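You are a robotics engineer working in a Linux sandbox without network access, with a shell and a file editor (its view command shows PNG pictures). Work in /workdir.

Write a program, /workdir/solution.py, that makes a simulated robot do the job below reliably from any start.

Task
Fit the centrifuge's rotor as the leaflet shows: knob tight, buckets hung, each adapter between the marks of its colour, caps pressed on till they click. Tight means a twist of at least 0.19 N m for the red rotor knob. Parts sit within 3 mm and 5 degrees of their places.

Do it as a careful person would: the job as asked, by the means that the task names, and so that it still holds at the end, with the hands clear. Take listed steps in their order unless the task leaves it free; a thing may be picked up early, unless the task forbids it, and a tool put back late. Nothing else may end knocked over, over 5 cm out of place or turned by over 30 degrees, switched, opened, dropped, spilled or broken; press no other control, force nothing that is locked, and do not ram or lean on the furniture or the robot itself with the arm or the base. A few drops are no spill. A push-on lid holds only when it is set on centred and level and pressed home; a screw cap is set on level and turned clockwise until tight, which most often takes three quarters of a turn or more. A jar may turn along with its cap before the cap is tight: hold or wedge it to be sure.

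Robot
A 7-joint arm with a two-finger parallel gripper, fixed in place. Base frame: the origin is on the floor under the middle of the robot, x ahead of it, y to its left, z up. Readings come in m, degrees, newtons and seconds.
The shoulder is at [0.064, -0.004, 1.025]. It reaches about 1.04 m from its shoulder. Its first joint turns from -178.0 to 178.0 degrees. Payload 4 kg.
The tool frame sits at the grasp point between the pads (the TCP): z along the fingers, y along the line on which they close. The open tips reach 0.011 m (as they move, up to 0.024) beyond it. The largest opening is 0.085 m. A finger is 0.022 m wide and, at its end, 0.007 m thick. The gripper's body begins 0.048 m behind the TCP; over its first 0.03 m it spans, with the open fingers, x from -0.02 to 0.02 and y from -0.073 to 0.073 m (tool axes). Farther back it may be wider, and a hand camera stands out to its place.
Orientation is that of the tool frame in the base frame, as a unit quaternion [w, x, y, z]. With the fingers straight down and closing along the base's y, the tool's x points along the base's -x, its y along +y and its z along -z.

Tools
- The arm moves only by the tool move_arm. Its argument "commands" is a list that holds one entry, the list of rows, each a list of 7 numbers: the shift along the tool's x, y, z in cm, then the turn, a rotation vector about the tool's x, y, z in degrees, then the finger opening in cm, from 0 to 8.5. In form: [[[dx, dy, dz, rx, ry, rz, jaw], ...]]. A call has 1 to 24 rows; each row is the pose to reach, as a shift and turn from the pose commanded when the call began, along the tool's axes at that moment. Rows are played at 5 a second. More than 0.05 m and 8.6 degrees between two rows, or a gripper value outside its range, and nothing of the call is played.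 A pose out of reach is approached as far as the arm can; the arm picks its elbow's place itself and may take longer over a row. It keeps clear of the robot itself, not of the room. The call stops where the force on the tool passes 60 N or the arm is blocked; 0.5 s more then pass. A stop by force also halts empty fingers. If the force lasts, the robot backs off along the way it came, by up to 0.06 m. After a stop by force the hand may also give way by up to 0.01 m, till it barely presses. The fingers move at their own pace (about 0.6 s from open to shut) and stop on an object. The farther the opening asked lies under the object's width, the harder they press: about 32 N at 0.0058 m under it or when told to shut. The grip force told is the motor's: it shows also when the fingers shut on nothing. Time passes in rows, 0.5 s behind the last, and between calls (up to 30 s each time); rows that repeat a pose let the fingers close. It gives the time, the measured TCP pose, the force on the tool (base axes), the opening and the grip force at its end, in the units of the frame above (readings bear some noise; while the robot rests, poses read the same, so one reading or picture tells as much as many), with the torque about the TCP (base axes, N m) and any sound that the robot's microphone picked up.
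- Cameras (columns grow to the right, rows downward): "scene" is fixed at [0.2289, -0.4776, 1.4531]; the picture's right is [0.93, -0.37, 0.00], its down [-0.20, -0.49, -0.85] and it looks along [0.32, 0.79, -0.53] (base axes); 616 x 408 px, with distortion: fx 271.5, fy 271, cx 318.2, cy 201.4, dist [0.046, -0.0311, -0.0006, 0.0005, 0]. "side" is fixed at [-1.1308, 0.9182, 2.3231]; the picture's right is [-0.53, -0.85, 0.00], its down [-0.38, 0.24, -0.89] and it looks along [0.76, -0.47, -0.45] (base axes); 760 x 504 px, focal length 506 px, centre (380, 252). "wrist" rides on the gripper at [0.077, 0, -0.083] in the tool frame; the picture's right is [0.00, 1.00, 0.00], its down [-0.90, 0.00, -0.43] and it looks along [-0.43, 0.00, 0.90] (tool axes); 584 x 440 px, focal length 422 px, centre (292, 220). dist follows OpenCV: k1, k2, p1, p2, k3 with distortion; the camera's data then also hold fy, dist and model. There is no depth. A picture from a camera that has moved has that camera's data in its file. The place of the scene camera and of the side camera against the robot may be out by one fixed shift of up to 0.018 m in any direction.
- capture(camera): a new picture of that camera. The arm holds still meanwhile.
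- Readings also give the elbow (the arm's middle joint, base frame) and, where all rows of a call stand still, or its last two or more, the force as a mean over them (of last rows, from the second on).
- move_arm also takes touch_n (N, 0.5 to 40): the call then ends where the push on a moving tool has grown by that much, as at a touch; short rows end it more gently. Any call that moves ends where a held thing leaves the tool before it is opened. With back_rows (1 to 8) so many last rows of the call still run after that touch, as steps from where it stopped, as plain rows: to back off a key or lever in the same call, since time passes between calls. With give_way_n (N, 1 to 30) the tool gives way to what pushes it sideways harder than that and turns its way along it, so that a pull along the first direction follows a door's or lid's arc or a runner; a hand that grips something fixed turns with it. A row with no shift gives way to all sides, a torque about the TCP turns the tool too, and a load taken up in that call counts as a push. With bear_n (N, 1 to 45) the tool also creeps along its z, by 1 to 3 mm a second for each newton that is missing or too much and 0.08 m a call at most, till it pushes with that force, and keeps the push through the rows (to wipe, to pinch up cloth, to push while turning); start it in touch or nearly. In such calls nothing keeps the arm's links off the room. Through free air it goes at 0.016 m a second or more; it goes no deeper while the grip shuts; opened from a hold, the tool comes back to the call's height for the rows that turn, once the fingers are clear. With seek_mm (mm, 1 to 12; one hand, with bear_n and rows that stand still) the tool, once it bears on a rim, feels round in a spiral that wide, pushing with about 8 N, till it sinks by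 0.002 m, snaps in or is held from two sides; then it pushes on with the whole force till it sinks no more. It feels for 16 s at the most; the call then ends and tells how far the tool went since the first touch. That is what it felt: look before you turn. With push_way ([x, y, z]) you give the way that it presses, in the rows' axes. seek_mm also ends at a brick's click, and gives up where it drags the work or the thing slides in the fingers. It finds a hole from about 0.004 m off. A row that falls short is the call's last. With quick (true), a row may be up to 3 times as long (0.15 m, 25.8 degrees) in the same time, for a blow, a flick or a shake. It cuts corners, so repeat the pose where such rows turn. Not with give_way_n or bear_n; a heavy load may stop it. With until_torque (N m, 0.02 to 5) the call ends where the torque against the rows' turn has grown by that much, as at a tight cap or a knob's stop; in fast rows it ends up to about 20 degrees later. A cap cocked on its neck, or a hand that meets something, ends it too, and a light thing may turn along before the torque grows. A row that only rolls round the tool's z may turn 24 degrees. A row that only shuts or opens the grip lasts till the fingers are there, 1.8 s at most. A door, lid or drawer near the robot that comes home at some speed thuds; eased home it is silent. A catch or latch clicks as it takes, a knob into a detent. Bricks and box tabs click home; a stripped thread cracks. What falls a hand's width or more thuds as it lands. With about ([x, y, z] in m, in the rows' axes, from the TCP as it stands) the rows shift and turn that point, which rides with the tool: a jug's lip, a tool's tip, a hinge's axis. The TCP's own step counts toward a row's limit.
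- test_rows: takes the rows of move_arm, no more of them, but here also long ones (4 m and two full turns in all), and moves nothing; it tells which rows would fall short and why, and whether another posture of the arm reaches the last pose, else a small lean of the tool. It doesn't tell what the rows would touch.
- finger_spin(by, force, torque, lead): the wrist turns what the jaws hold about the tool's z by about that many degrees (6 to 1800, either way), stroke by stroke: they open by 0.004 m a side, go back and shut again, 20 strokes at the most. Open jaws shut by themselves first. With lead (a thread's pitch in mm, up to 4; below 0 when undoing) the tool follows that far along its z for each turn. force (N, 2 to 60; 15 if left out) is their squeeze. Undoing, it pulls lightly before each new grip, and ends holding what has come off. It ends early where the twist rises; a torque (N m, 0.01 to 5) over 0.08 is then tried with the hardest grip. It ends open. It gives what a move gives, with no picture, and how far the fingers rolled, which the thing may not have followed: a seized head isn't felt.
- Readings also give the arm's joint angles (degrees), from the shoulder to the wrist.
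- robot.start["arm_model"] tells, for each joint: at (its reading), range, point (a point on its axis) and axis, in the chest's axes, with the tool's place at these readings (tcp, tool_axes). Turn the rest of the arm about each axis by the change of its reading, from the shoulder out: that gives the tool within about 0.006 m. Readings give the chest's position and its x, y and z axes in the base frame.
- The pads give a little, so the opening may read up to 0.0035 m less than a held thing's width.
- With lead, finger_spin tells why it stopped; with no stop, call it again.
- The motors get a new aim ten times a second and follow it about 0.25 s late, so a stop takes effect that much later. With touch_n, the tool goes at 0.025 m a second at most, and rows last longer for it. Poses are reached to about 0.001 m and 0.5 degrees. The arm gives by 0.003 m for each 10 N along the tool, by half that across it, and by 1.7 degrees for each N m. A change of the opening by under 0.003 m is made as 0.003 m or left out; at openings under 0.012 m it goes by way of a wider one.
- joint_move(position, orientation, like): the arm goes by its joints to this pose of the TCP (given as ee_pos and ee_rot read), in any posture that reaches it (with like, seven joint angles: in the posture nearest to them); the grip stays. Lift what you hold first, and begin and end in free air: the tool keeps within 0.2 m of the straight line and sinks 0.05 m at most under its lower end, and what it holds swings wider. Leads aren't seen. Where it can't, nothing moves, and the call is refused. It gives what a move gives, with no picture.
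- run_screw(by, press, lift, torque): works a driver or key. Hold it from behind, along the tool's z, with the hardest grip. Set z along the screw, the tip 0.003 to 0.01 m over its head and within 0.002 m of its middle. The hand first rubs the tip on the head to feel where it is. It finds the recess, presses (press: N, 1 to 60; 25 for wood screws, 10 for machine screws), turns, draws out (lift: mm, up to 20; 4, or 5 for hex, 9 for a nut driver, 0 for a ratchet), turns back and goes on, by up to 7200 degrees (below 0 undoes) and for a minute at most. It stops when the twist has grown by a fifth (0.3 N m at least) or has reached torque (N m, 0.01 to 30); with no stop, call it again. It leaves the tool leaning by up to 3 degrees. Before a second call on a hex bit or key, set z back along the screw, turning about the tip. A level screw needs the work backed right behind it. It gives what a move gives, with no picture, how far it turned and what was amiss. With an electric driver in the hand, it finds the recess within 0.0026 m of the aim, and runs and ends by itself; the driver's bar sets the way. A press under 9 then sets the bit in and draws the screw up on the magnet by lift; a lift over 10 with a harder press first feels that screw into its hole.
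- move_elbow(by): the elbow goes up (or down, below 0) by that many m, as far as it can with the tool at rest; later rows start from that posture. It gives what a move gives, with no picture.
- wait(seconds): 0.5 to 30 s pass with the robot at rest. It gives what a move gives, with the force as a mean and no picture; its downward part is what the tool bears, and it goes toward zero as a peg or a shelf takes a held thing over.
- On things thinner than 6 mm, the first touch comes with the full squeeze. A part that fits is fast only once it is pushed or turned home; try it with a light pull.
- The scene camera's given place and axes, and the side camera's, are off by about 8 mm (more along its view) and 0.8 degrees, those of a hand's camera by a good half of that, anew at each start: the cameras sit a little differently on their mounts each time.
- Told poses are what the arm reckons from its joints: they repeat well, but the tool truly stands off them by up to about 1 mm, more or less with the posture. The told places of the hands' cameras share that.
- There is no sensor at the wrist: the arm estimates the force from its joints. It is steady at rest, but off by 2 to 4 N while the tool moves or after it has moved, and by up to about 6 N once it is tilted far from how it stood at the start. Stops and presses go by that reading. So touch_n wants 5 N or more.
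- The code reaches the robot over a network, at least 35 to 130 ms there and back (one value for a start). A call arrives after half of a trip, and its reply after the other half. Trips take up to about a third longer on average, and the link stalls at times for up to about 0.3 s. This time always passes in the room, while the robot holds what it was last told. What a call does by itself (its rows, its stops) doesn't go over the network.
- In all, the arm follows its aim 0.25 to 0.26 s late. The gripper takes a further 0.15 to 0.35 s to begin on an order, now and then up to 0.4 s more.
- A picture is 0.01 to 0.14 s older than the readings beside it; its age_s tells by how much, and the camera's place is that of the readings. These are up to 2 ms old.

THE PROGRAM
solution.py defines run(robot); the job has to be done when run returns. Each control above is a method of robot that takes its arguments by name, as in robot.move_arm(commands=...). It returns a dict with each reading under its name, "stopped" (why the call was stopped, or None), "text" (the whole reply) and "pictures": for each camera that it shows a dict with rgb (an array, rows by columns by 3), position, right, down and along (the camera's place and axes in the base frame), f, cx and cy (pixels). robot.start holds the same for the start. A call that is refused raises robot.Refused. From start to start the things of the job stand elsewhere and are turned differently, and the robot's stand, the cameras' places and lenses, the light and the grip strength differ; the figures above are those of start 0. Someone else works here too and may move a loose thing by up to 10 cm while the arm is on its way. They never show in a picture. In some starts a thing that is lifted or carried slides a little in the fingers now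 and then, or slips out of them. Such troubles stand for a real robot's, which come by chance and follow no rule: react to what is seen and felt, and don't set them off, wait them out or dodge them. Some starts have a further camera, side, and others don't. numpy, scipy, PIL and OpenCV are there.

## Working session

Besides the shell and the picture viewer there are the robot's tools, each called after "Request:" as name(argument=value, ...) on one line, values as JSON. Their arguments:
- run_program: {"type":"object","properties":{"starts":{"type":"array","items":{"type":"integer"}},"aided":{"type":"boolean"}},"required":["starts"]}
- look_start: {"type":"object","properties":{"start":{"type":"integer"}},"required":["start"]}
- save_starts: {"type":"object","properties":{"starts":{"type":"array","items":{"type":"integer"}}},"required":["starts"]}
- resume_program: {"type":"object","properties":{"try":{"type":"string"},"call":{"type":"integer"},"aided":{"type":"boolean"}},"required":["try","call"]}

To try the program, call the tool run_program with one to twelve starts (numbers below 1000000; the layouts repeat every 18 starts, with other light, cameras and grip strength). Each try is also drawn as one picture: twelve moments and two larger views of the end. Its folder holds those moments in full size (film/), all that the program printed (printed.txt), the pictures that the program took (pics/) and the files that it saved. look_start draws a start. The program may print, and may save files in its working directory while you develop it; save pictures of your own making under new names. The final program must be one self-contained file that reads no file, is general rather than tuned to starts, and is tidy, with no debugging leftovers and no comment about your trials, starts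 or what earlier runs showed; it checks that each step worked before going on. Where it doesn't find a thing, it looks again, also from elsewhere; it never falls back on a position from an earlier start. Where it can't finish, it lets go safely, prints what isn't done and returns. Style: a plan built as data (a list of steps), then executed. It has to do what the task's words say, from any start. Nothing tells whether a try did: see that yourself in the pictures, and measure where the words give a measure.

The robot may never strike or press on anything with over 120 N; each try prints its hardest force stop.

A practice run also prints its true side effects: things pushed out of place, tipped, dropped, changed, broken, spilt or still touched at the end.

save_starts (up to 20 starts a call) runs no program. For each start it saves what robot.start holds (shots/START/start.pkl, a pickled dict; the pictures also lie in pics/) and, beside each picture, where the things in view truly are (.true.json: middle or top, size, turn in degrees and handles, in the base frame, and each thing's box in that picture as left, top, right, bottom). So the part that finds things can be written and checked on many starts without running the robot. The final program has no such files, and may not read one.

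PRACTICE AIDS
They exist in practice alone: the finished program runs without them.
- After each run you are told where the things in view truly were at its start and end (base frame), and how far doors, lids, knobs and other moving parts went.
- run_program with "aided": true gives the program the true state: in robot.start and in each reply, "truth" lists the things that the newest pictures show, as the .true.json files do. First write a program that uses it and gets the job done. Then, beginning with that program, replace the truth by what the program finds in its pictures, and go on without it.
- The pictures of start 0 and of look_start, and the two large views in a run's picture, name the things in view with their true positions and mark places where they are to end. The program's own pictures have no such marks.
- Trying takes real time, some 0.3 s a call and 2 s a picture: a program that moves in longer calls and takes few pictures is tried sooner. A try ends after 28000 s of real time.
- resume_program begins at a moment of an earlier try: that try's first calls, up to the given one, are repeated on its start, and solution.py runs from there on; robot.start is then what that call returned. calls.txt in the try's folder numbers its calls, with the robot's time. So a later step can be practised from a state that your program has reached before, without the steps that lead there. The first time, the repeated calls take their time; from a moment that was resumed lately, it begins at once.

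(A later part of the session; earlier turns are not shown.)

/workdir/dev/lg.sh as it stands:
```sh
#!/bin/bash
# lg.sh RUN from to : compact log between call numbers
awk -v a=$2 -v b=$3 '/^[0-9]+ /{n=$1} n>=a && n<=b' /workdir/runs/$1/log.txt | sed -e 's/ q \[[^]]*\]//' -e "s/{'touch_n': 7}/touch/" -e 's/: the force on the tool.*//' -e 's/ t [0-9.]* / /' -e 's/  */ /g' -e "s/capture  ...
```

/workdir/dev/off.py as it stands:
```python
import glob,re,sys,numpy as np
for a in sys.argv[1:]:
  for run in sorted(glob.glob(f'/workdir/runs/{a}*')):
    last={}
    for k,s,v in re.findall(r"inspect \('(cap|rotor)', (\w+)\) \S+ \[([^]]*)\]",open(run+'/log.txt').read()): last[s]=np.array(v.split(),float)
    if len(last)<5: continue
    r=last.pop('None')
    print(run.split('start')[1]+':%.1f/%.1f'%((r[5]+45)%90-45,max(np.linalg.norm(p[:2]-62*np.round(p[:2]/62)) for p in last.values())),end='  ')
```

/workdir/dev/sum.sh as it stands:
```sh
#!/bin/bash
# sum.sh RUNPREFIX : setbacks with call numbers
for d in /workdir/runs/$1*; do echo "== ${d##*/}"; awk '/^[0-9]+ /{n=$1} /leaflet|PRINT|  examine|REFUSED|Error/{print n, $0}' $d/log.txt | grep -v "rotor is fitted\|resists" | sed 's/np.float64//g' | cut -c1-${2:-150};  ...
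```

Request:
run_program(starts=[77,78,79,80,81,82,83,84,85,86,87,88])

```text
start 77: the program ran to its end; ended at 1051 s after 510 calls; force stops 0; side effects: none; picture: runs/027_start77/film.png
truly, at the start (base frame, m): rotor middle [0.229, 0.437, 0.755], turned 35.0 degrees; rotor bucket middle [0.472, 0.044, 0.778], turned -57.0 degrees; rotor bucket middle [0.536, -0.026, 0.778], turned -50.0 degrees; blue tube adapter middle [0.373, 0.643, 0.783], turned 55.0 degrees; rotor bucket middle [0.548, 0.141, 0.778], turned -61.0 degrees; yellow tube adapter middle [0.275, 0.679, 0.783], turned -46.0 degrees; rotor bucket middle [0.605, 0.061, 0.778], turned -18.0 degrees; blue tube adapter middle [0.161, 0.614, 0.783], turned -76.0 degrees; red rotor knob middle [0.095, 0.535, 0.75], turned -74.0 degrees; green bucket cap middle [0.685, 0.252, 0.753], turned 34.0 degrees; green bucket cap middle [0.69, 0.124, 0.753], turned -40.0 degrees; green bucket cap middle [0.622, -0.059, 0.753], turned -42.0 degrees; green bucket cap middle [0.766, 0.035, 0.753], turned -46.0 degrees; swing-out centrifuge lid middle [0.587, 0.429, 1.038], turned to 115.0 degrees (shut 0.0, open 115.0)
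truly, at the end (base frame, m): rotor middle [0.445, 0.308, 0.847], turned -49.0 degrees; rotor bucket middle [0.398, 0.267, 0.828], turned 41.0 degrees; rotor bucket middle [0.405, 0.355, 0.828], turned -49.0 degrees; rotor bucket middle [0.485, 0.26, 0.828], turned -49.0 degrees; rotor bucket middle [0.491, 0.348, 0.828], turned -139.0 degrees; red rotor knob middle [0.444, 0.308, 0.872], turned -134.0 degrees; green bucket cap middle [0.405, 0.355, 0.873], turned 114.0 degrees; green bucket cap middle [0.491, 0.348, 0.873], turned 180.0 degrees; green bucket cap middle [0.398, 0.267, 0.873], turned -3.0 degrees; green bucket cap middle [0.485, 0.26, 0.873], turned -7.0 degrees; swing-out centrifuge lid middle [0.587, 0.429, 1.038], turned to 115.0 degrees (shut 0.0, open 115.0)
truly, parts that move: swing-out centrifuge lid turns from 0 (shut) to 115 (open) degrees: 115 at the start, 10.7 to 115 on the way, 115 at the end
The knob resists with about 0.48 N m.
The rotor is fitted.
calls 510 cpu 135

start 78: the program ran to its end; ended at 938 s after 454 calls; force stops 0; side effects: none; picture: runs/027_start78/film.png
truly, at the start (base frame, m): rotor middle [0.287, 0.456, 0.755], turned -24.0 degrees; rotor bucket middle [0.555, 0.107, 0.778], turned -35.0 degrees; yellow tube adapter middle [0.402, 0.54, 0.783], turned -46.0 degrees; rotor bucket middle [0.608, 0.054, 0.778], turned -45.0 degrees; blue tube adapter middle [0.356, 0.573, 0.783], turned -39.0 degrees; rotor bucket middle [0.613, 0.225, 0.778], turned -170.0 degrees; yellow tube adapter middle [0.231, 0.68, 0.783], turned 107.0 degrees; rotor bucket middle [0.671, 0.121, 0.778], turned -55.0 degrees; blue tube adapter middle [0.199, 0.607, 0.783], turned -116.0 degrees;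 red rotor knob middle [0.132, 0.506, 0.75], turned -52.0 degrees; green bucket cap middle [0.758, 0.327, 0.753], turned -73.0 degrees; green bucket cap middle [0.808, 0.182, 0.753], turned -73.0 degrees; green bucket cap middle [0.734, -0.008, 0.753], turned 136.0 degrees; green bucket cap middle [0.775, 0.081, 0.753], turned 66.0 degrees; swing-out centrifuge lid middle [0.626, 0.484, 1.038], turned to 115.0 degrees (shut 0.0, open 115.0)
truly, at the end (base frame, m): rotor middle [0.499, 0.346, 0.847], turned -44.0 degrees; rotor bucket middle [0.456, 0.301, 0.828], turned 46.0 degrees; rotor bucket middle [0.454, 0.389, 0.828], turned -44.0 degrees; rotor bucket middle [0.541, 0.391, 0.828], turned 46.0 degrees; rotor bucket middle [0.543, 0.304, 0.828], turned -43.0 degrees; red rotor knob middle [0.498, 0.347, 0.872], turned -86.0 degrees; green bucket cap middle [0.456, 0.301, 0.873], turned 105.0 degrees; green bucket cap middle [0.543, 0.304, 0.873], turned -34.0 degrees; green bucket cap middle [0.455, 0.389, 0.873], turned 156.0 degrees; green bucket cap middle [0.541, 0.391, 0.873], turned -55.0 degrees; swing-out centrifuge lid middle [0.626, 0.484, 1.038], turned to 115.0 degrees (shut 0.0, open 115.0)
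truly, parts that move: swing-out centrifuge lid turns from 0 (shut) to 115 (open) degrees: 115 at the start, 115 to 115 on the way, 115 at the end
The knob resists with about 0.50 N m.
The rotor is fitted.
calls 454 cpu 121

start 79: the program ran to its end; ended at 991 s after 481 calls; force stops 0; side effects: none; picture: runs/027_start79/film.png
truly, at the start (base frame, m): rotor middle [0.233, 0.425, 0.755], turned -64.0 degrees; rotor bucket middle [0.473, 0.008, 0.778], turned -50.0 degrees; yellow tube adapter middle [0.377, 0.497, 0.783], turned -77.0 degrees; rotor bucket middle [0.53, -0.035, 0.778], turned -50.0 degrees; blue tube adapter middle [0.339, 0.571, 0.783], turned -72.0 degrees; rotor bucket middle [0.535, 0.075, 0.778], turned -69.0 degrees; yellow tube adapter middle [0.281, 0.63, 0.783], turned -138.0 degrees; rotor bucket middle [0.622, 0.04, 0.778], turned -64.0 degrees; blue tube adapter middle [0.15, 0.595, 0.783], turned -69.0 degrees; red rotor knob middle [0.06, 0.508, 0.75], turned -52.0 degrees; green bucket cap middle [0.685, 0.24, 0.753], turned -66.0 degrees; green bucket cap middle [0.586, 0.186, 0.753], turned -62.0 degrees; green bucket cap middle [0.592, -0.094, 0.753], turned 154.0 degrees; green bucket cap middle [0.716, -0.054, 0.753], turned -39.0 degrees; swing-out centrifuge lid middle [0.583, 0.392, 1.038], turned to 115.0 degrees (shut 0.0, open 115.0)
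truly, at the end (base frame, m): rotor middle [0.438, 0.272, 0.847], turned -50.0 degrees; rotor bucket middle [0.486, 0.311, 0.828], turned -141.0 degrees; rotor bucket middle [0.39, 0.234, 0.828], turned 41.0 degrees; rotor bucket middle [0.477, 0.224, 0.828], turned -50.0 degrees; rotor bucket middle [0.398, 0.32, 0.828], turned -50.0 degrees; red rotor knob middle [0.438, 0.272, 0.872], turned -112.0 degrees; green bucket cap middle [0.477, 0.224, 0.873], turned -46.0 degrees; green bucket cap middle [0.39, 0.234, 0.873], turned -3.0 degrees; green bucket cap middle [0.398, 0.32, 0.873], turned -126.0 degrees; green bucket cap middle [0.486, 0.311, 0.873], turned -159.0 degrees; swing-out centrifuge lid middle [0.583, 0.392, 1.038], turned to 115.0 degrees (shut 0.0, open 115.0)
truly, parts that move: swing-out centrifuge lid turns from 0 (shut) to 115 (open) degrees: 115 at the start, 115 to 115 on the way, 115 at the end
The knob resists with about 0.50 N m.
The rotor is fitted.
calls 481 cpu 150

start 80: the program ran to its end; ended at 1003 s after 498 calls; force stops 0; side effects: none; picture: runs/027_start80/film.png
truly, at the start (base frame, m): rotor middle [0.205, 0.504, 0.755], turned -47.0 degrees; rotor bucket middle [0.476, 0.16, 0.778], turned -53.0 degrees; yellow tube adapter middle [0.347, 0.577, 0.783], turned -58.0 degrees; rotor bucket middle [0.565, 0.076, 0.778], turned -46.0 degrees; blue tube adapter middle [0.42, 0.646, 0.783], turned -56.0 degrees; rotor bucket middle [0.538, 0.217, 0.778], turned -39.0 degrees; yellow tube adapter middle [0.248, 0.729, 0.783], turned -57.0 degrees; rotor bucket middle [0.604, 0.152, 0.778], turned -43.0 degrees; blue tube adapter middle [0.125, 0.614, 0.783], turned 151.0 degrees; red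 rotor knob middle [0.023, 0.532, 0.75], turned -38.0 degrees; green bucket cap middle [0.623, 0.252, 0.753], turned -51.0 degrees; green bucket cap middle [0.626, -0.011, 0.753], turned -59.0 degrees; green bucket cap middle [0.72, 0.212, 0.753], turned -25.0 degrees
truly, at the end (base frame, m): rotor middle [0.429, 0.356, 0.847], turned -45.0 degrees; rotor bucket middle [0.473, 0.4, 0.828], turned -135.0 degrees; rotor bucket middle [0.384, 0.313, 0.828], turned 44.0 degrees; rotor bucket middle [0.473, 0.311, 0.828], turned -45.0 degrees; rotor bucket middle [0.386, 0.401, 0.828], turned -44.0 degrees; red rotor knob middle [0.429, 0.357, 0.872], turned -127.0 degrees; green bucket cap middle [0.473, 0.311, 0.873], turned 8.0 degrees; green bucket cap middle [0.386, 0.401, 0.873], turned 165.0 degrees; green bucket cap middle [0.384, 0.313, 0.873], turned -19.0 degrees; green bucket cap middle [0.473, 0.4, 0.873], turned 154.0 degrees; swing-out centrifuge lid middle [0.561, 0.49, 1.038], turned to 115.0 degrees (shut 0.0, open 115.0)
truly, parts that move: swing-out centrifuge lid turns from 0 (shut) to 115 (open) degrees: 115 at the start, 115 to 115 on the way, 115 at the end
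The knob resists with about 0.61 N m.
put yellow adapter 1 between the yellow marks: the part slipped out of the fingers
The rotor is fitted.
calls 498 cpu 126

start 81: the program ran to its end; ended at 983 s after 476 calls; force stops 0; side effects: none; picture: runs/027_start81/film.png
truly, at the start (base frame, m): rotor middle [0.242, 0.416, 0.755], turned -70.0 degrees; rotor bucket middle [0.461, 0.051, 0.778], turned -7.0 degrees; yellow tube adapter middle [0.397, 0.498, 0.783], turned -61.0 degrees; rotor bucket middle [0.539, -0.026, 0.778], turned -50.0 degrees; blue tube adapter middle [0.368, 0.571, 0.783], turned -149.0 degrees; rotor bucket middle [0.56, 0.128, 0.778], turned -27.0 degrees; yellow tube adapter middle [0.247, 0.643, 0.783], turned -59.0 degrees; rotor bucket middle [0.629, 0.043, 0.778], turned -57.0 degrees; blue tube adapter middle [0.192, 0.615, 0.783], turned -41.0 degrees; red rotor knob middle [0.13, 0.537, 0.75], turned -20.0 degrees; green bucket cap middle [0.698, 0.246, 0.753], turned -45.0 degrees; green bucket cap middle [0.724, 0.083, 0.753], turned -46.0 degrees; green bucket cap middle [0.59, -0.11, 0.753], turned -36.0 degrees; green bucket cap middle [0.708, -0.064, 0.753], turned 20.0 degrees
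truly, at the end (base frame, m): rotor middle [0.452, 0.275, 0.847], turned -52.0 degrees; rotor bucket middle [0.403, 0.238, 0.828], turned 39.0 degrees; yellow tube adapter middle [0.413, 0.323, 0.837], turned -101.0 degrees; rotor bucket middle [0.413, 0.323, 0.828], turned -52.0 degrees; blue tube adapter middle [0.502, 0.315, 0.837], turned 30.0 degrees; rotor bucket middle [0.501, 0.314, 0.828], turned -142.0 degrees; yellow tube adapter middle [0.489, 0.225, 0.837], turned -100.0 degrees; rotor bucket middle [0.489, 0.225, 0.828], turned -51.0 degrees; blue tube adapter middle [0.403, 0.237, 0.837], turned -81.0 degrees; red rotor knob middle [0.452, 0.275, 0.872], turned -62.0 degrees; green bucket cap middle [0.413, 0.323, 0.873], turned 56.0 degrees; green bucket cap middle [0.501, 0.314, 0.873], turned 173.0 degrees; green bucket cap middle [0.403, 0.238, 0.873], turned 4.0 degrees; green bucket cap middle [0.489, 0.225, 0.873], turned 60.0 degrees; swing-out centrifuge lid middle [0.598, 0.392, 1.038], turned to 115.0 degrees (shut 0.0, open 115.0)
truly, parts that move: swing-out centrifuge lid turns from 0 (shut) to 115 (open) degrees: 115 at the start, 115 to 115 on the way, 115 at the end
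The knob resists with about 0.54 N m.
hang bucket 3: things have moved around the bucket
The rotor is fitted.
calls 476 cpu 128

start 82: the program ran to its end; ended at 1035 s after 505 calls; force stops 0; side effects: none; picture: runs/027_start82/film.png
truly, at the start (base frame, m): rotor middle [0.29, 0.34, 0.755], turned -48.0 degrees; rotor bucket middle [0.556, 0.021, 0.778], turned -49.0 degrees; yellow tube adapter middle [0.431, 0.477, 0.783], turned -56.0 degrees; rotor bucket middle [0.593, -0.046, 0.778], turned -64.0 degrees; blue tube adapter middle [0.372, 0.509, 0.783], turned -27.0 degrees; rotor bucket middle [0.602, 0.103, 0.778], turned -44.0 degrees; yellow tube adapter middle [0.449, 0.554, 0.783], turned -61.0 degrees; rotor bucket middle [0.656, 0.052, 0.778], turned -59.0 degrees; blue tube adapter middle [0.235, 0.486, 0.783], turned -36.0 degrees; red rotor knob middle [0.138, 0.486, 0.75], turned -44.0 degrees; green bucket cap middle [0.759, 0.269, 0.753], turned 37.0 degrees; green bucket cap middle [0.773, 0.111, 0.753], turned -70.0 degrees; green bucket cap middle [0.679, -0.086, 0.753], turned -65.0 degrees; green bucket cap middle [0.822, 0.024, 0.753], turned -65.0 degrees; swing-out centrifuge lid middle [0.636, 0.367, 1.038], turned to 115.0 degrees (shut 0.0, open 115.0)
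truly, at the end (base frame, m): rotor middle [0.496, 0.242, 0.847], turned -48.0 degrees; rotor bucket middle [0.539, 0.197, 0.828], turned -50.0 degrees; rotor bucket middle [0.45, 0.2, 0.828], turned 42.0 degrees; rotor bucket middle [0.544, 0.283, 0.828], turned -138.0 degrees; rotor bucket middle [0.456, 0.289, 0.828], turned -49.0 degrees; red rotor knob middle [0.496, 0.241, 0.872], turned -82.0 degrees; green bucket cap middle [0.45, 0.2, 0.873], turned -144.0 degrees; green bucket cap middle [0.544, 0.283, 0.873], turned 170.0 degrees; green bucket cap middle [0.539, 0.197, 0.873], turned -46.0 degrees; green bucket cap middle [0.456, 0.289, 0.873], turned -25.0 degrees; swing-out centrifuge lid middle [0.636, 0.367, 1.038], turned to 115.0 degrees (shut 0.0, open 115.0)
truly, parts that move: swing-out centrifuge lid turns from 0 (shut) to 115 (open) degrees: 115 at the start, 115 to 115 on the way, 115 at the end
The knob resists with about 0.62 N m.
The rotor is fitted.
calls 505 cpu 126

start 83: the program ran to its end; ended at 1097 s after 524 calls; force stops 0; side effects: none; picture: runs/027_start83/film.png
truly, at the start (base frame, m): rotor middle [0.203, 0.458, 0.755], turned -35.0 degrees; rotor bucket middle [0.476, 0.175, 0.778], turned -57.0 degrees; rotor bucket middle [0.562, 0.138, 0.778], turned -47.0 degrees; blue tube adapter middle [0.264, 0.577, 0.783], turned -3.0 degrees; rotor bucket middle [0.531, 0.249, 0.778], turned -20.0 degrees; yellow tube adapter middle [0.171, 0.678, 0.783], turned -39.0 degrees; rotor bucket middle [0.632, 0.226, 0.778], turned -43.0 degrees; blue tube adapter middle [0.119, 0.639, 0.783], turned -15.0 degrees; red rotor knob middle [0.06, 0.515, 0.75], turned 82.0 degrees; green bucket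 cap middle [0.701, 0.413, 0.753], turned -33.0 degrees; green bucket cap middle [0.747, 0.317, 0.753], turned -113.0 degrees; green bucket cap middle [0.663, 0.018, 0.753], turned -48.0 degrees; green bucket cap middle [0.714, 0.183, 0.753], turned -24.0 degrees
truly, at the end (base frame, m): rotor middle [0.437, 0.388, 0.847], turned -39.0 degrees; rotor bucket middle [0.398, 0.341, 0.828], turned 51.0 degrees; rotor bucket middle [0.486, 0.349, 0.828], turned -38.0 degrees; rotor bucket middle [0.476, 0.437, 0.828], turned -128.0 degrees; rotor bucket middle [0.39, 0.428, 0.828], turned -38.0 degrees; red rotor knob middle [0.437, 0.388, 0.872], turned 54.0 degrees; green bucket cap middle [0.398, 0.341, 0.873], turned -93.0 degrees; green bucket cap middle [0.486, 0.349, 0.873], turned -113.0 degrees; green bucket cap middle [0.39, 0.428, 0.873], turned 32.0 degrees; green bucket cap middle [0.476, 0.437, 0.873], turned -164.0 degrees; swing-out centrifuge lid middle [0.555, 0.533, 1.038], turned to 115.0 degrees (shut 0.0, open 115.0)
truly, parts that move: swing-out centrifuge lid turns from 0 (shut) to 115 (open) degrees: 115 at the start, 10.8 to 115 on the way, 115 at the end
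set the knob on the stud: things have moved around the knob
The knob resists with about 0.47 N m.
The rotor is fitted.
calls 524 cpu 128

start 84: the program ran to its end; ended at 1175 s after 610 calls; force stops 0; side effects: none; picture: runs/027_start84/film.png
truly, at the start (base frame, m): rotor middle [0.287, 0.429, 0.755], turned -30.0 degrees; rotor bucket middle [0.567, 0.101, 0.778], turned -26.0 degrees; yellow tube adapter middle [0.421, 0.589, 0.783], turned -17.0 degrees; rotor bucket middle [0.673, 0.052, 0.778], turned -28.0 degrees; blue tube adapter middle [0.359, 0.557, 0.783], turned -149.0 degrees; rotor bucket middle [0.644, 0.183, 0.778], turned -33.0 degrees; yellow tube adapter middle [0.368, 0.641, 0.783], turned -29.0 degrees; rotor bucket middle [0.726, 0.127, 0.778], turned -10.0 degrees; blue tube adapter middle [0.259, 0.617, 0.783], turned 57.0 degrees; red rotor knob middle [0.113, 0.505, 0.75], turned -21.0 degrees; green bucket cap middle [0.771, 0.37, 0.753], turned -23.0 degrees; green bucket cap middle [0.712, 0.235, 0.753], turned -42.0 degrees; green bucket cap middle [0.73, -0.042, 0.753], turned -60.0 degrees; green bucket cap middle [0.804, 0.189, 0.753], turned -33.0 degrees
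truly, at the end (base frame, m): rotor middle [0.526, 0.33, 0.847], turned -39.0 degrees; rotor bucket middle [0.574, 0.291, 0.828], turned -37.0 degrees; rotor bucket middle [0.478, 0.371, 0.828], turned -39.0 degrees; rotor bucket middle [0.564, 0.38, 0.828], turned -129.0 degrees; rotor bucket middle [0.486, 0.284, 0.828], turned 51.0 degrees; red rotor knob middle [0.525, 0.331, 0.872], turned -71.0 degrees; green bucket cap middle [0.486, 0.284, 0.873], turned -42.0 degrees; green bucket cap middle [0.565, 0.38, 0.873], turned -122.0 degrees; green bucket cap middle [0.478, 0.371, 0.873], turned -19.0 degrees; green bucket cap middle [0.574, 0.291, 0.873], turned -33.0 degrees; swing-out centrifuge lid middle [0.647, 0.474, 1.038], turned to 115.0 degrees (shut 0.0, open 115.0)
truly, parts that move: swing-out centrifuge lid turns from 0 (shut) to 115 (open) degrees: 115 at the start, 115 to 115 on the way, 115 at the end
set the rotor on the spindle: things have moved around the rotor
The knob resists with about 0.45 N m.
hang bucket 1: the bucket does not go down into its place
hang bucket 4: the bucket has shifted in the fingers
The rotor is fitted.
calls 610 cpu 153

start 85: the program ran to its end; ended at 956 s after 468 calls; force stops 0; side effects: none; picture: runs/027_start85/film.png
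truly, at the start (base frame, m): rotor middle [0.31, 0.435, 0.755], turned -50.0 degrees; rotor bucket middle [0.503, 0.092, 0.778], turned -51.0 degrees; yellow tube adapter middle [0.429, 0.521, 0.783], turned -47.0 degrees; rotor bucket middle [0.569, -0.012, 0.778], turned -37.0 degrees; blue tube adapter middle [0.369, 0.551, 0.783], turned 168.0 degrees; rotor bucket middle [0.576, 0.157, 0.778], turned -21.0 degrees; yellow tube adapter middle [0.296, 0.678, 0.783], turned -48.0 degrees; rotor bucket middle [0.64, 0.064, 0.778], turned -28.0 degrees; blue tube adapter middle [0.197, 0.554, 0.783], turned 80.0 degrees; red rotor knob middle [0.111, 0.496, 0.75], turned -14.0 degrees; green bucket cap middle [0.728, 0.218, 0.753], turned 166.0 degrees; green bucket cap middle [0.763, 0.09, 0.753], turned -46.0 degrees; green bucket cap middle [0.63, -0.066, 0.753], turned -34.0 degrees; green bucket cap middle [0.834, 0.047, 0.753], turned -28.0 degrees
truly, at the end (base frame, m): rotor middle [0.492, 0.307, 0.847], turned -49.0 degrees; rotor bucket middle [0.446, 0.266, 0.828], turned 41.0 degrees; yellow tube adapter middle [0.452, 0.353, 0.837], turned -107.0 degrees; rotor bucket middle [0.452, 0.354, 0.828], turned -49.0 degrees; blue tube adapter middle [0.539, 0.349, 0.837], turned 28.0 degrees; rotor bucket middle [0.532, 0.26, 0.828], turned 131.0 degrees; yellow tube adapter middle [0.532, 0.26, 0.837], turned -87.0 degrees; rotor bucket middle [0.539, 0.348, 0.828], turned -139.0 degrees; blue tube adapter middle [0.446, 0.266, 0.837], turned 40.0 degrees; red rotor knob middle [0.491, 0.307, 0.872], turned -52.0 degrees; green bucket cap middle [0.539, 0.348, 0.873], turned 26.0 degrees; green bucket cap middle [0.532, 0.26, 0.873], turned -46.0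 degrees; green bucket cap middle [0.446, 0.266, 0.873], turned 6.0 degrees; green bucket cap middle [0.452, 0.354, 0.873], turned 51.0 degrees; swing-out centrifuge lid middle [0.632, 0.43, 1.038], turned to 115.0 degrees (shut 0.0, open 115.0)
truly, parts that move: swing-out centrifuge lid turns from 0 (shut) to 115 (open) degrees: 115 at the start, 115 to 115 on the way, 115 at the end
The knob resists with about 0.51 N m.
The rotor is fitted.
calls 468 cpu 119

start 86: the program ran to its end; ended at 1055 s after 529 calls; force stops 0; side effects: none; picture: runs/027_start86/film.png
truly, at the start (base frame, m): rotor middle [0.27, 0.321, 0.755], turned 2.0 degrees; rotor bucket middle [0.542, -0.016, 0.778], turned -56.0 degrees; yellow tube adapter middle [0.455, 0.443, 0.783], turned -46.0 degrees; rotor bucket middle [0.61, -0.06, 0.778], turned -31.0 degrees; blue tube adapter middle [0.394, 0.418, 0.783], turned -180.0 degrees; rotor bucket middle [0.63, 0.06, 0.778], turned -40.0 degrees; yellow tube adapter middle [0.27, 0.523, 0.783], turned -42.0 degrees; rotor bucket middle [0.696, -0.005, 0.778], turned -58.0 degrees; blue tube adapter middle [0.335, 0.464, 0.783], turned -45.0 degrees; red rotor knob middle [0.224, 0.485, 0.75], turned -74.0 degrees; green bucket cap middle [0.741, 0.262, 0.753], turned -34.0 degrees; green bucket cap middle [0.777, 0.056, 0.753], turned -13.0 degrees; green bucket cap middle [0.699, -0.151, 0.753], turned -69.0 degrees; green bucket cap middle [0.83, -0.052, 0.753], turned -61.0 degrees; swing-out centrifuge lid middle [0.639, 0.348, 1.038], turned to 115.0 degrees (shut 0.0, open 115.0); leaflet middle [0.539, 0.648, 0.873], turned -60.0 degrees
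truly, at the end (base frame, m): rotor middle [0.505, 0.217, 0.847], turned -46.0 degrees; rotor bucket middle [0.462, 0.174, 0.828], turned 44.0 degrees; rotor bucket middle [0.463, 0.262, 0.828], turned -46.0 degrees; rotor bucket middle [0.551, 0.261, 0.828], turned -136.0 degrees; rotor bucket middle [0.548, 0.173, 0.828], turned -45.0 degrees; red rotor knob middle [0.505, 0.217, 0.872], turned -110.0 degrees; green bucket cap middle [0.462, 0.174, 0.873], turned 146.0 degrees; green bucket cap middle [0.551, 0.261, 0.873], turned -133.0 degrees; green bucket cap middle [0.463, 0.262, 0.873], turned -48.0 degrees; green bucket cap middle [0.548, 0.173, 0.873], turned -41.0 degrees; swing-out centrifuge lid middle [0.639, 0.348, 1.038], turned to 115.0 degrees (shut 0.0, open 115.0)
truly, parts that move: swing-out centrifuge lid turns from 0 (shut) to 115 (open) degrees: 115 at the start, 115 to 115 on the way, 115 at the end
The knob resists with about 0.54 N m.
hang bucket 3: things have moved around the bucket
The rotor is fitted.
calls 529 cpu 138

start 87: the program ran to its end; ended at 949 s after 458 calls; force stops 0; side effects: none; picture: runs/027_start87/film.png
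truly, at the start (base frame, m): rotor middle [0.207, 0.467, 0.755], turned -51.0 degrees; rotor bucket middle [0.515, 0.118, 0.778], turned -44.0 degrees; rotor bucket middle [0.55, 0.028, 0.778], turned -41.0 degrees; blue tube adapter middle [0.303, 0.59, 0.783], turned -66.0 degrees; rotor bucket middle [0.57, 0.187, 0.778], turned -33.0 degrees; yellow tube adapter middle [0.264, 0.699, 0.783], turned -18.0 degrees; rotor bucket middle [0.637, 0.112, 0.778], turned -42.0 degrees; blue tube adapter middle [0.134, 0.621, 0.783], turned -64.0 degrees; red rotor knob middle [0.044, 0.53, 0.75], turned -61.0 degrees; green bucket cap middle [0.689, 0.341, 0.753], turned -59.0 degrees; green bucket cap middle [0.716, 0.189, 0.753], turned -14.0 degrees; green bucket cap middle [0.66, -0.024, 0.753], turned 175.0 degrees; green bucket cap middle [0.723, 0.068, 0.753], turned -13.0 degrees; swing-out centrifuge lid middle [0.554, 0.479, 1.038], turned to 115.0 degrees (shut 0.0, open 115.0)
truly, at the end (base frame, m): rotor middle [0.426, 0.343, 0.847], turned -44.0 degrees; rotor bucket middle [0.381, 0.387, 0.828], turned -44.0 degrees; rotor bucket middle [0.382, 0.298, 0.828], turned 45.0 degrees; rotor bucket middle [0.47, 0.388, 0.828], turned -135.0 degrees; rotor bucket middle [0.471, 0.301, 0.828], turned -45.0 degrees; red rotor knob middle [0.426, 0.343, 0.872], turned -114.0 degrees; green bucket cap middle [0.471, 0.301, 0.873], turned 0.0 degrees; green bucket cap middle [0.47, 0.388, 0.873], turned 165.0 degrees; green bucket cap middle [0.382, 0.298, 0.873], turned -146.0 degrees; green bucket cap middle [0.381, 0.387, 0.873], turned 27.0 degrees; swing-out centrifuge lid middle [0.554, 0.479, 1.038], turned to 115.0 degrees (shut 0.0, open 115.0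)
truly, parts that move: swing-out centrifuge lid turns from 0 (shut) to 115 (open) degrees: 115 at the start, 115 to 115 on the way, 115 at the end
The knob resists with about 0.42 N m.
The rotor is fitted.
calls 458 cpu 122

start 88: the program ran to its end; ended at 984 s after 483 calls; force stops 0; side effects: none; picture: runs/027_start88/film.png
truly, at the start (base frame, m): rotor middle [0.353, 0.356, 0.755], turned -143.0 degrees; rotor bucket middle [0.576, -0.024, 0.778], turned -54.0 degrees; yellow tube adapter middle [0.522, 0.497, 0.783], turned 33.0 degrees; rotor bucket middle [0.659, -0.058, 0.778], turned -43.0 degrees; blue tube adapter middle [0.453, 0.547, 0.783], turned -31.0 degrees; rotor bucket middle [0.643, 0.039, 0.778], turned -58.0 degrees; yellow tube adapter middle [0.348, 0.591, 0.783], turned 85.0 degrees; rotor bucket middle [0.754, 0.004, 0.778], turned -51.0 degrees; blue tube adapter middle [0.284, 0.464, 0.783], turned -35.0 degrees; red rotor knob middle [0.2, 0.506, 0.75], turned -17.0 degrees; green bucket cap middle [0.783, 0.153, 0.753], turned -34.0 degrees; green bucket cap middle [0.887, 0.129, 0.753], turned -84.0 degrees; green bucket cap middle [0.7, -0.122, 0.753], turned -54.0 degrees; green bucket cap middle [0.873, -0.043, 0.753], turned 2.0 degrees
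truly, at the end (base frame, m): rotor middle [0.554, 0.238, 0.847], turned 131.0 degrees; rotor bucket middle [0.601, 0.279, 0.828], turned -140.0 degrees; rotor bucket middle [0.507, 0.199, 0.828], turned 41.0 degrees; rotor bucket middle [0.595, 0.192, 0.828], turned -50.0 degrees; rotor bucket middle [0.514, 0.286, 0.828], turned -49.0 degrees; red rotor knob middle [0.554, 0.238, 0.872], turned -96.0 degrees; green bucket cap middle [0.507, 0.199, 0.873], turned -93.0 degrees; green bucket cap middle [0.601, 0.279, 0.873], turned -64.0 degrees; green bucket cap middle [0.514, 0.286, 0.873], turned -32.0 degrees; green bucket cap middle [0.595, 0.192, 0.873], turned 17.0 degrees; swing-out centrifuge lid middle [0.696, 0.36, 1.038], turned to 115.0 degrees (shut 0.0, open 115.0)
truly, parts that move: swing-out centrifuge lid turns from 0 (shut) to 115 (open) degrees: 115 at the start, 115 to 115 on the way, 115 at the end
The knob resists with about 0.62 N m.
set cap 2 on: the part slipped out of the fingers
The rotor is fitted.
calls 483 cpu 123
```

```bash
cd /workdir; python dev/off.py 027; echo; dev/sum.sh 027; for d in runs/027_*; do echo "${d##*start}: $(grep square $d/log.txt | sed 's/np.float64//' | awk '{gsub(/[\[\]]/," "); printf "%s/%s ", $2, $NF}')"; done
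```

```text
77:0.4/1.2  78:-0.8/1.7  79:-0.1/1.8  80:-0.7/2.3  81:-0.6/2.2  82:-0.1/2.0  83:-0.1/2.2  84:1.5/2.5  85:0.0/2.0  86:-0.1/2.0  87:-1.2/2.1  88:0.3/2.1  
== 027_start77
20    leaflet 8.818344
== 027_start78
18    leaflet 11.704737
== 027_start79
20    leaflet 11.638332
== 027_start80
20    leaflet 9.6
270 PRINT put yellow adapter 1 between the yellow marks: the part slipped out of the fingers
280    examine yellow adapter [((0.09), -115), ((0.11), -77), ((1.0), 103), ((0.98), 127)]
280    examined 0.98 90
== 027_start81
20    leaflet 9.669207
156 PRINT hang bucket 3: things have moved around the bucket
165    examine bucket [((0.84), 111), ((0.45), -6), ((0.15), -117), ((0.21), -93)]
165    examined 0.84 0
== 027_start82
20    leaflet 9.900001
== 027_start83
20    leaflet 12.621708
56 PRINT set the knob on the stud: things have moved around the knob
65    examine knob [((0.95), 126), ((0.86), -52), ((0.45), -17), ((0.66), 15)]
65    examined 0.95 0
== 027_start84
18    leaflet 11.965066
29 PRINT set the rotor on the spindle: things have moved around the rotor
37    examine rotor [((1.0), 264), ((0.18), -209), ((0.05), -227), ((0.09), -233)]
37    examined 1.0 0
174 PRINT hang bucket 1: the bucket does not go down into its place
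186    examine bucket [((0.18), -108), ((0.1), -29), ((0.85), 89), ((0.43), -17)]
186    examined 0.85 88
304 PRINT hang bucket 4: the bucket has shifted in the fingers
== 027_start85
20    leaflet 9.782833
== 027_start86
20    leaflet 9.420634
174 PRINT hang bucket 3: things have moved around the bucket
183    examine bucket [((0.84), 115), ((0.4), 6), ((0.25), -59), ((0.22), -100)]
183    examined 0.84 0
== 027_start87
20    leaflet 11.4
== 027_start88
18    leaflet 10.8
353 PRINT set cap 2 on: the part slipped out of the fingers
361    examine cap [((0.97), 88), ((0.67), 32), ((0.19), -60), ((0.2), -62)]
361    examined 0.97 0
77: capture/'square_rotor' 0.72/90.2 capture/'square_rotor' 0.35/90.3 capture/'square_rotor' 0.53/90.8 capture/'square_rotor' 0.41/90.6 capture/'square_rotor' 0.51/90.6 capture/'square_rotor' 0.39/90.5 
78: capture/'square_rotor' 0.57/-89.9 capture/'square_rotor' 0.31/-89.8 capture/'square_rotor' 0.35/-89.9 capture/'square_rotor' 0.54/-89.6 
79: capture/'square_rotor' 0.41/-89.9 capture/'square_rotor' 0.35/-89.9 capture/'square_rotor' 0.58/-89.6 capture/'square_rotor' 0.41/-89.7 
80: capture/'square_rotor' 0.35/-89.4 capture/'square_rotor' 0.1/-88.6 capture/'square_rotor' 0.45/-88.1 capture/'square_rotor' 0.53/-88.2 capture/'square_rotor' 0.41/-90.6 capture/'square_rotor' 0.53/-90.1 
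81: capture/'square_rotor' 0.41/-88.8 capture/'square_rotor' 0.35/-89.7 capture/'square_rotor' 0.7/-89.5 capture/'square_rotor' 0.56/-89.5 capture/'square_rotor' 0.5/-89.3 capture/'square_rotor' 0.58/-89.6 
82: capture/'square_rotor' 0.39/91. capture/'square_rotor' 0.41/90.4 capture/'square_rotor' 0.53/91.1 capture/'square_rotor' 0.45/90.4 capture/'square_rotor' 0.26/89. capture/'square_rotor' 0.25/89.5 capture/'square_rotor' 0.23/90.1 
83: capture/'square_rotor' 0.47/-89.8 capture/'square_rotor' 0.56/-89.4 capture/'square_rotor' 0.57/-89.6 capture/'square_rotor' 0.16/-90. capture/'square_rotor' 0.47/-88.8 capture/'square_rotor' 0.32/-89.1 capture/'square_rotor' 0.32/-90. 
84: capture/'square_rotor' 0.45/-91.7 capture/'square_rotor' 0.35/-90.5 capture/'square_rotor' 0.63/-89.6 capture/'square_rotor' 0.07/-87.8 capture/'square_rotor' 0.26/-87.8 capture/'square_rotor' 0.19/-88.3 
85: capture/'square_rotor' 0.5/89.4 capture/'square_rotor' 0.44/89.8 capture/'square_rotor' 0.39/90.4 capture/'square_rotor' 0.48/89.7 
86: capture/'square_rotor' 0.53/-88.8 capture/'square_rotor' 0.58/-89.2 capture/'square_rotor' 0.57/-90. capture/'square_rotor' 0.56/-90. capture/'square_rotor' 0.44/-90.4 capture/'square_rotor' 0.64/-91.3 capture/'square_rotor' 0.6/-91.1 capture/'square_rotor' 0.47/-90.1 
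87: capture/'square_rotor' 0.69/-90.3 capture/'square_rotor' 0.39/-90.2 capture/'square_rotor' 0.56/-90.6 capture/'square_rotor' 0.6/-90.4 
88: capture/'square_rotor' 0.48/-90.6 capture/'square_rotor' 0.54/-90.5 capture/'square_rotor' 0.58/-90.8 capture/'square_rotor' 0.58/-90.7 capture/'square_rotor' 0.48/-89.6 capture/'square_rotor' 0.47/-90.2 capture/'square_rotor' 0.41/-90.3 
```

View /workdir/runs/027_start84/film.png

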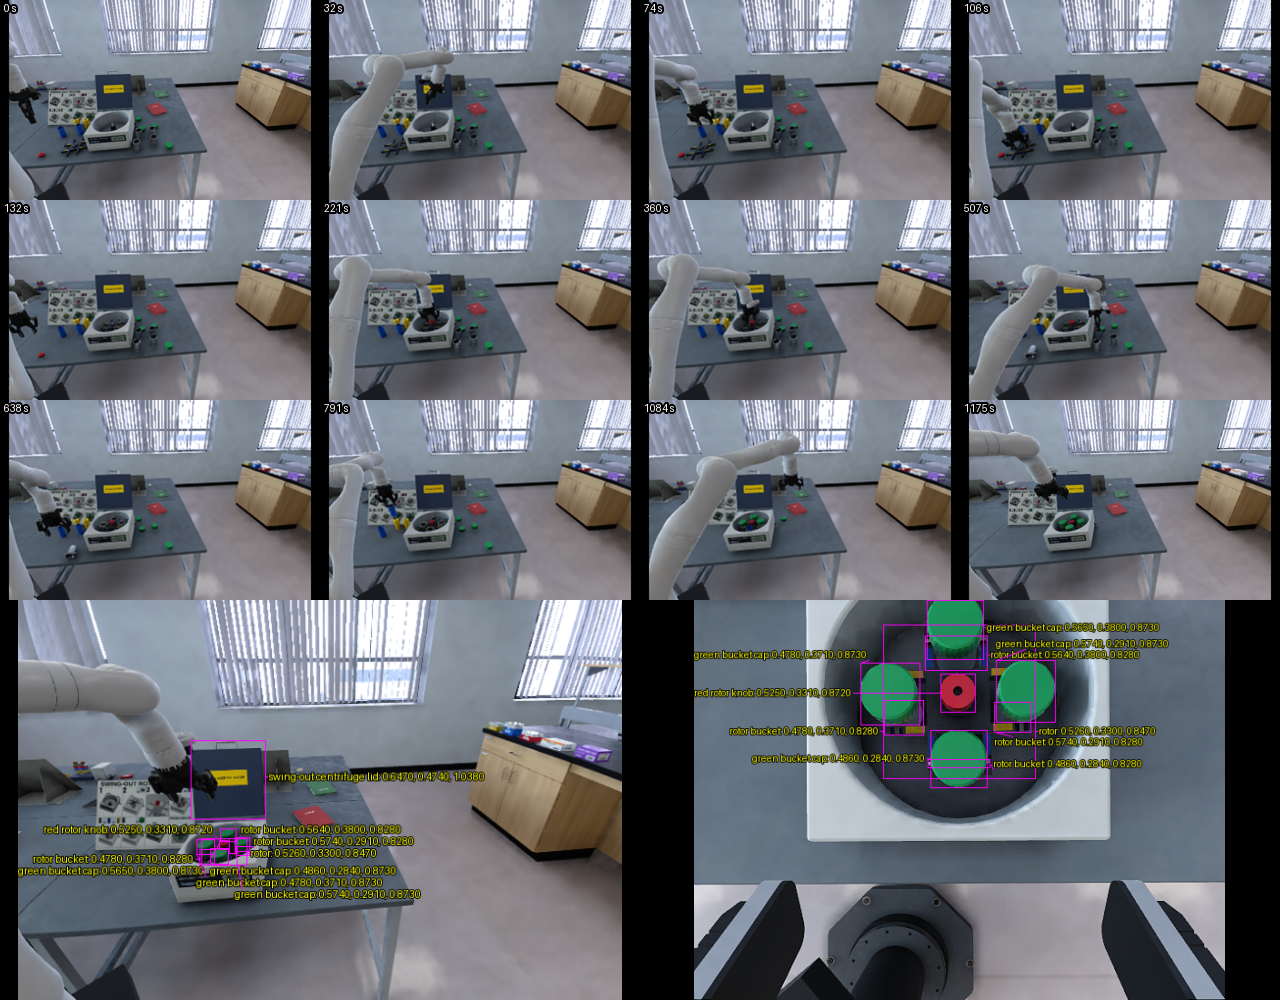

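```bash
cd /workdir && dev/lg.sh 027_start84 122 190 | grep -v loose | cut -c1-170; echo ......; dev/lg.sh 027_start84 280 312 | grep -v loose | cut -c1-170
```

```text
122 joint_move [0.7263, 0.1267, 0.994] F [0.7, 0.9, -1.7] M -0.23 w 0.0851 
123 move_arm [0.7263, 0.1268, 0.994] F [0.6, 0.9, -1.8] M -0.22 w 0.0662 
124 cap
125 move_arm [0.7259, 0.1275, 0.8619] F [0.3, 0.2, -1.1] M 0.05 w 0.0662 
126 cap
127 move_arm touch [0.7266, 0.1274, 0.8212] F [0.9, 0.7, 0.8] M 0.12 w 0.0662 
128 cap
129 move_arm [0.7267, 0.1275, 0.8216] F [1.0, 0.5, 0.1] M 0.11 w 0.0496 
130 move_arm [0.7261, 0.127, 0.8275] F [-0.1, 0.2, -2.2] M 0.12 w 0.0496 
131 move_arm [0.7259, 0.1271, 0.827] F [0.0, 0.2, -2.2] M 0.12 w 0.0496 
132 move_arm [0.7259, 0.1268, 0.9937] F [-0.1, -1.2, -1.4] M 0.0 w 0.0496 
133 cap
 share 0.74
 held bucket in cf [ -22.5 -287.8 173.3 -0.6 -4.2 -59.7] in hand [-0.7 0.2 43.2] [-0. -0.]
134 joint_move [0.66, 0.2635, 0.9942] F [-0.2, -0.6, -1.2] M 0.16 w 0.0496 
135 joint_move [0.5663, 0.3778, 0.9931] F [0.7, -0.5, -1.3] M -0.07 w 0.0496 
136 cap
 share 0.79
 held bucket in cf [ 63.1 -0.9 172. -0.6 0.6 179.9] in hand [-0.8 0.2 43.2] [0. 0.2]
137 move_arm [0.5662, 0.378, 0.9335] F [-0.5, 0.5, -2.2] M 0.09 w 0.0492 
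138 cap
 share 0.82
 held bucket in cf [ 62.8 0.3 112.2 -0.1 -0.1 179.6] in hand [-0.8 0.2 43.4] [0.1 0.1]
139 move_arm touch [0.5657, 0.3782, 0.8766] F [0.0, 1.1, -0.1] M 0.0 w 0.0492 stopped in row 14
140 move_arm touch [0.5658, 0.3786, 0.8761] F [-0.6, -0.3, -0.5] M -0.02 w 0.0492 stopped in row 3
141 cap
 share 0.78
 held bucket in cf [ 61.4 -2. 54.5 2.3 3.1 179.6] in hand [-0.2 -0.4 43.7] [-2. 1.3]
142 cap
 pins [ 0. -0. 0. -0. -0. 54.9] 0.28122529983520506
143 move_arm [0.5668, 0.3772, 0.8801] F [0.1, -0.1, -1.2] M -0.06 w 0.0492 
144 move_arm [0.5665, 0.3765, 0.9352] F [0.1, -0.1, -0.7] M -0.01 w 0.0492 
145 cap
 share 0.84
 held bucket in cf [ 61.2 -0.4 113.6 1.2 -0.9 179.8] in hand [ 0.3 0. 43.4] [-2.3 0.4]
146 move_arm [0.5661, 0.3764, 0.9336] F [-0.5, -0.4, -2.4] M -0.04 w 0.0492 
147 move_arm touch [0.5666, 0.3772, 0.8766] F [-0.1, -0.1, 0.1] M 0.06 w 0.0492 stopped in row 14
148 move_arm touch [0.5662, 0.3773, 0.8761] F [-0.8, 0.5, 0.0] M -0.01 w 0.0492 stopped in row 3
149 cap
 share 0.82
 held bucket in cf [ 60.6 -1.4 54.5 4. 1.3 179.4] in hand [ 0.8 -0. 44. ] [-5. 0.4]
150 cap
 pins [ 0. -0. 0. -0. 0. 2.2] 0.48459768295288086
151 move_arm [0.5674, 0.3762, 0.88] F [0.1, -0.8, -2.1] M 0.04 w 0.0492 
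152 move_arm [0.565, 0.3751, 0.9354] F [0.4, 0.7, -0.6] M 0.16 w 0.0492 
153 cap
 share 0.85
 held bucket in cf [ 60.2 -1.8 114.2 0.9 1.3 179.8] in hand [ 2. -0.1 43.2] [-5.7 0.7]
154 move_arm [0.5661, 0.3757, 0.934] F [-0.2, -0.4, -2.2] M 0.05 w 0.0492 
155 move_arm touch [0.5655, 0.3765, 0.8768] F [-0.5, 2.2, 1.3] M -0.08 w 0.0492 stopped in row 14
156 move_arm touch [0.5661, 0.376, 0.8765] F [0.0, 0.9, 0.3] M -0.05 w 0.0492 stopped in row 3
157 cap
 share 0.84
 held bucket in cf [ 60.8 -1.9 55.1 3.1 2. 179.4] in hand [ 2.6 -0.3 43.4] [-8.1 1. ]
158 cap
 pins [ 0. -0. 0. 0. 0. -0.2] 0.41792604327201843
159 move_arm [0.5661, 0.3757, 0.8807] F [0.0, -0.4, -1.0] M -0.05 w 0.0492 
160 move_arm [0.5655, 0.3747, 0.9336] F [1.3, 0.5, -1.7] M 0.11 w 0.0492 
161 cap
 share 0.83
 held bucket in cf [ 60.9 -1.2 112.9 1.2 0.5 179.9] in hand [ 3.3 -0.2 42.8] [-8.3 0.9]
162 move_arm [0.5665, 0.3757, 0.9341] F [0.0, -0.2, 0.0] M 0.11 w 0.0492 
163 move_arm touch [0.566, 0.3764, 0.8766] F [0.4, 1.6, 1.4] M 0.03 w 0.0492 stopped in row 14
164 move_arm touch [0.5658, 0.3759, 0.8761] F [0.8, 1.3, 0.3] M 0.1 w 0.0492 stopped in row 3
165 cap
 share 0.86
 held bucket in cf [ 59.6 -2. 55.3 5.1 2.6 179.3] in hand [ 4.7 -0.5 42.7] [-12.1 1.3]
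166 cap
 pins [ 0. -0. 0. 0. -0. 2.3] 0.48798930644989014
167 move_arm [0.5651, 0.3749, 0.88] F [0.6, 0.2, -0.9] M 0.02 w 0.0492 
168 move_arm [0.5651, 0.374, 0.9336] F [0.6, -0.3, -1.1] M 0.07 w 0.0492 
169 cap
 share 0.83
 held bucket in cf [ 61.6 -0.6 112.9 0.2 0.3 179.8] in hand [ 5.1 -0.4 42.4] [-12.1 1.3]
170 move_arm touch [0.5646, 0.3748, 0.8765] F [0.3, 0.7, -0.5] M 0.09 w 0.0492 stopped in row 14
171 move_arm touch [0.565, 0.3746, 0.8761] F [1.0, 0.7, 0.4] M 0.09 w 0.0492 stopped in row 3
172 cap
 share 0.84
 held bucket in cf [ 61.1 -1. 55.1 2.4 1.3 179.2] in hand [ 5.4 -0.6 42.6] [-13.6 1.6]
173 cap
 pins [ 0. -0. 0. -0. 0. 2.5] 0.48328415552775067
174 move_arm [0.5649, 0.3736, 0.8797] F [0.7, -0.9, -1.3] M 0.07 w 0.0492 
PRINT hang bucket 1: the bucket does not go down into its place
175 move_arm [0.5663, 0.3777, 0.9925] F [-0.7, -0.4, -1.4] M -0.15 w 0.0492 
176 joint_move [0.4268, 0.4282, 0.992] F [-0.3, 0.7, -2.2] M 0.11 w 0.0492 
177 joint_move [0.2889, 0.4338, 0.9923] F [0.2, 0.4, -1.3] M -0.1 w 0.0492 
178 cap
 share 0.86
 held bucket in cf [-79.7 245.3 171.8 -0.8 1. -9.9] in hand [ 5.2 -0.4 42.4] [-12.4 1.2]
179 move_arm [0.2885, 0.4328, 0.8302] F [0.5, -0.5, -0.7] M -0.03 w 0.0389 stopped in row 11: the held thing left the tool; the command
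180 joint_move [0.2751, 0.4986, 1.1324] F [0.3, -0.3, -0.1] M 0.12 w 0.0 
181 move_arm [0.2751, 0.4987, 1.1324] F [0.3, -0.2, -0.1] M 0.11 w 0.0851 
182 cap
183 joint_move [0.2969, 0.4615, 0.936] F [0.4, 0.3, 1.1] M 0.04 w 0.0851 
184 cap
185 joint_move [0.2353, 0.4707, 0.9359] F [0.3, 0.1, -0.9] M -0.07 w 0.0851 
186 cap
 examine bucket [(np.float64(0.18), -108), (np.float64(0.1), -29), (np.float64(0.85), 89), (np.float64(0.43), -17)]
 examined 0.85 88
STEP hang bucket 1
 grasp bucket [ -36. -186. 38.] merit 11.5 lean 0 twist 49 open 0.066 away [ 0. -0. 0.17]
 grasp bucket [-149. -179. 38.] merit 11.6 lean 0 twist 46 open 0.066 away [-0. 0. 0.17]
 grasp bucket [-117. -293. 38.] merit 12.0 lean 0 twist 4 open 0.066 away [0. 0. 0.17]
187 joint_move [0.6443, 0.183, 0.9935] F [-0.1, 0.9, 0.2] M 0.02 w 0.0851 
188 move_arm [0.6442, 0.1832, 0.9936] F [-0.2, 0.9, 0.4] M 0.02 w 0.0659 
189 cap
190 move_arm [0.6446, 0.1827, 0.8613] F [0.7, -0.7, -0.7] M -0.07 w 0.0659 
......
280 cap
 share 0.6
 held bucket in cf [ 37.3 247.6 193.5 117.6 12.4 -123.8] in hand [34.1 -0. 12.8] [-57.3 0.3]
281 joint_move [0.2608, 0.4075, 0.9278] F [0.0, 1.6, -1.2] M 0.07 w 0.0488 
282 cap
 share 0.76
 held bucket in cf [ -42.1 239.4 172.6 -119.8 10.2 123.9] in hand [34.2 0.1 12.7] [-57.3 0.1]
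283 move_arm [0.2614, 0.4072, 0.7877] F [-0.1, -0.1, -0.2] M 0.22 w 0.0488 
284 cap
 share 0.69
 held bucket in cf [ -41.6 239.2 32.2 -119.7 9.7 124.8] in hand [34.3 0.1 12.6] [-57.3 0.7]
285 move_arm touch [0.2615, 0.4075, 0.7774] F [0.9, -1.0, 0.8] M 0.02 w 0.0488 stopped in row 4
286 cap
 share 0.83
 held bucket in cf [ -41.6 238.9 21.9 -119.5 10.2 124.3] in hand [34.1 0.1 12.7] [-57.3 0.5]
287 move_arm [0.2616, 0.4076, 0.7774] F [1.1, -1.0, 0.6] M 0.01 w 0.0585 
288 move_arm [0.261, 0.408, 0.8228] F [0.5, -0.5, 0.1] M -0.03 w 0.0585 
STEP hang bucket 4
 grasp bucket [-79. 245. 24.] merit 3.7 lean 28 twist 156 open 0.066 away [0. 0. 0.17]
289 joint_move [0.2696, 0.3998, 0.885] F [1.4, -0.7, -1.5] M 0.07 w 0.0585 
290 joint_move [0.2555, 0.4019, 0.9487] F [-0.4, 0.1, -0.8] M -0.07 w 0.0585 
291 move_arm [0.2555, 0.4019, 0.9487] F [-0.3, 0.1, -0.8] M -0.08 w 0.0662 
292 cap
293 move_arm [0.2541, 0.4014, 0.8156] F [0.2, -0.9, -0.6] M 0.31 w 0.0662 
294 cap
295 move_arm touch [0.2545, 0.4018, 0.7765] F [0.3, 0.0, 0.0] M 0.18 w 0.0662 
296 cap
297 move_arm [0.2544, 0.4016, 0.7765] F [0.1, 0.4, -0.3] M 0.25 w 0.0492 
298 move_arm [0.255, 0.4016, 0.7875] F [0.3, 0.2, -1.1] M 0.1 w 0.0492 
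299 move_arm [0.3064, 0.4624, 0.7878] F [0.6, 0.3, -1.6] M 0.03 w 0.0492 
300 move_arm [0.3053, 0.4614, 0.9484] F [0.5, -0.2, -0.1] M 0.18 w 0.0492 
301 cap
 share 0.84
 held bucket in cf [ 37.2 238.5 193.8 -119.7 10.6 124.2] in hand [-32.2 0.1 31.8] [49.8 0.3]
302 joint_move [0.1366, 0.3661, 0.8967] F [0.7, 0.2, 0.8] M 0.25 w 0.0492 
303 joint_move [0.2021, 0.4551, 0.9934] F [0.3, -0.5, 1.0] M 0.29 w 0.0492 
304 cap
 share 0.95
 held bucket in cf [-105.8 337.3 172.1 0.3 -1. 50.3] in hand [-32.1 0.2 32.4] [49.4 0.1]
PRINT hang bucket 4: the bucket has shifted in the fingers
305 joint_move [0.0323, 0.4276, 0.9597] F [-1.0, 1.4, 1.3] M 0.29 w 0.0492 
306 joint_move [0.1193, 0.3374, 0.8992] F [-1.2, 0.9, -0.2] M -0.15 w 0.0492 
307 joint_move [0.2785, 0.4375, 0.9939] F [-1.4, -0.3, -2.0] M -0.01 w 0.0492 
308 cap
 share 0.83
 held bucket in cf [-78. 245.6 172.2 0.1 -0.5 -89.3] in hand [-32.1 0.1 32.5] [49.3 0.2]
309 move_arm [0.2784, 0.4366, 0.832] F [-0.5, 0.0, -3.2] M 0.14 w 0.0492 
310 cap
 share 0.83
 held bucket in cf [-78.7 245.7 10.3 0.6 -0. -89.4] in hand [-32.1 0.1 32.3] [49.5 0.2]
311 move_arm touch [0.2787, 0.4365, 0.8211] F [-0.2, -1.0, 0.0] M 0.0 w 0.0488 stopped in row 4
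312 cap
 share 0.82
 held bucket in cf [-78.7 245.2 -0.7 0.3 -0.1 -89.9] in hand [-32.2 0. 32.2] [49.7 0.2]
```

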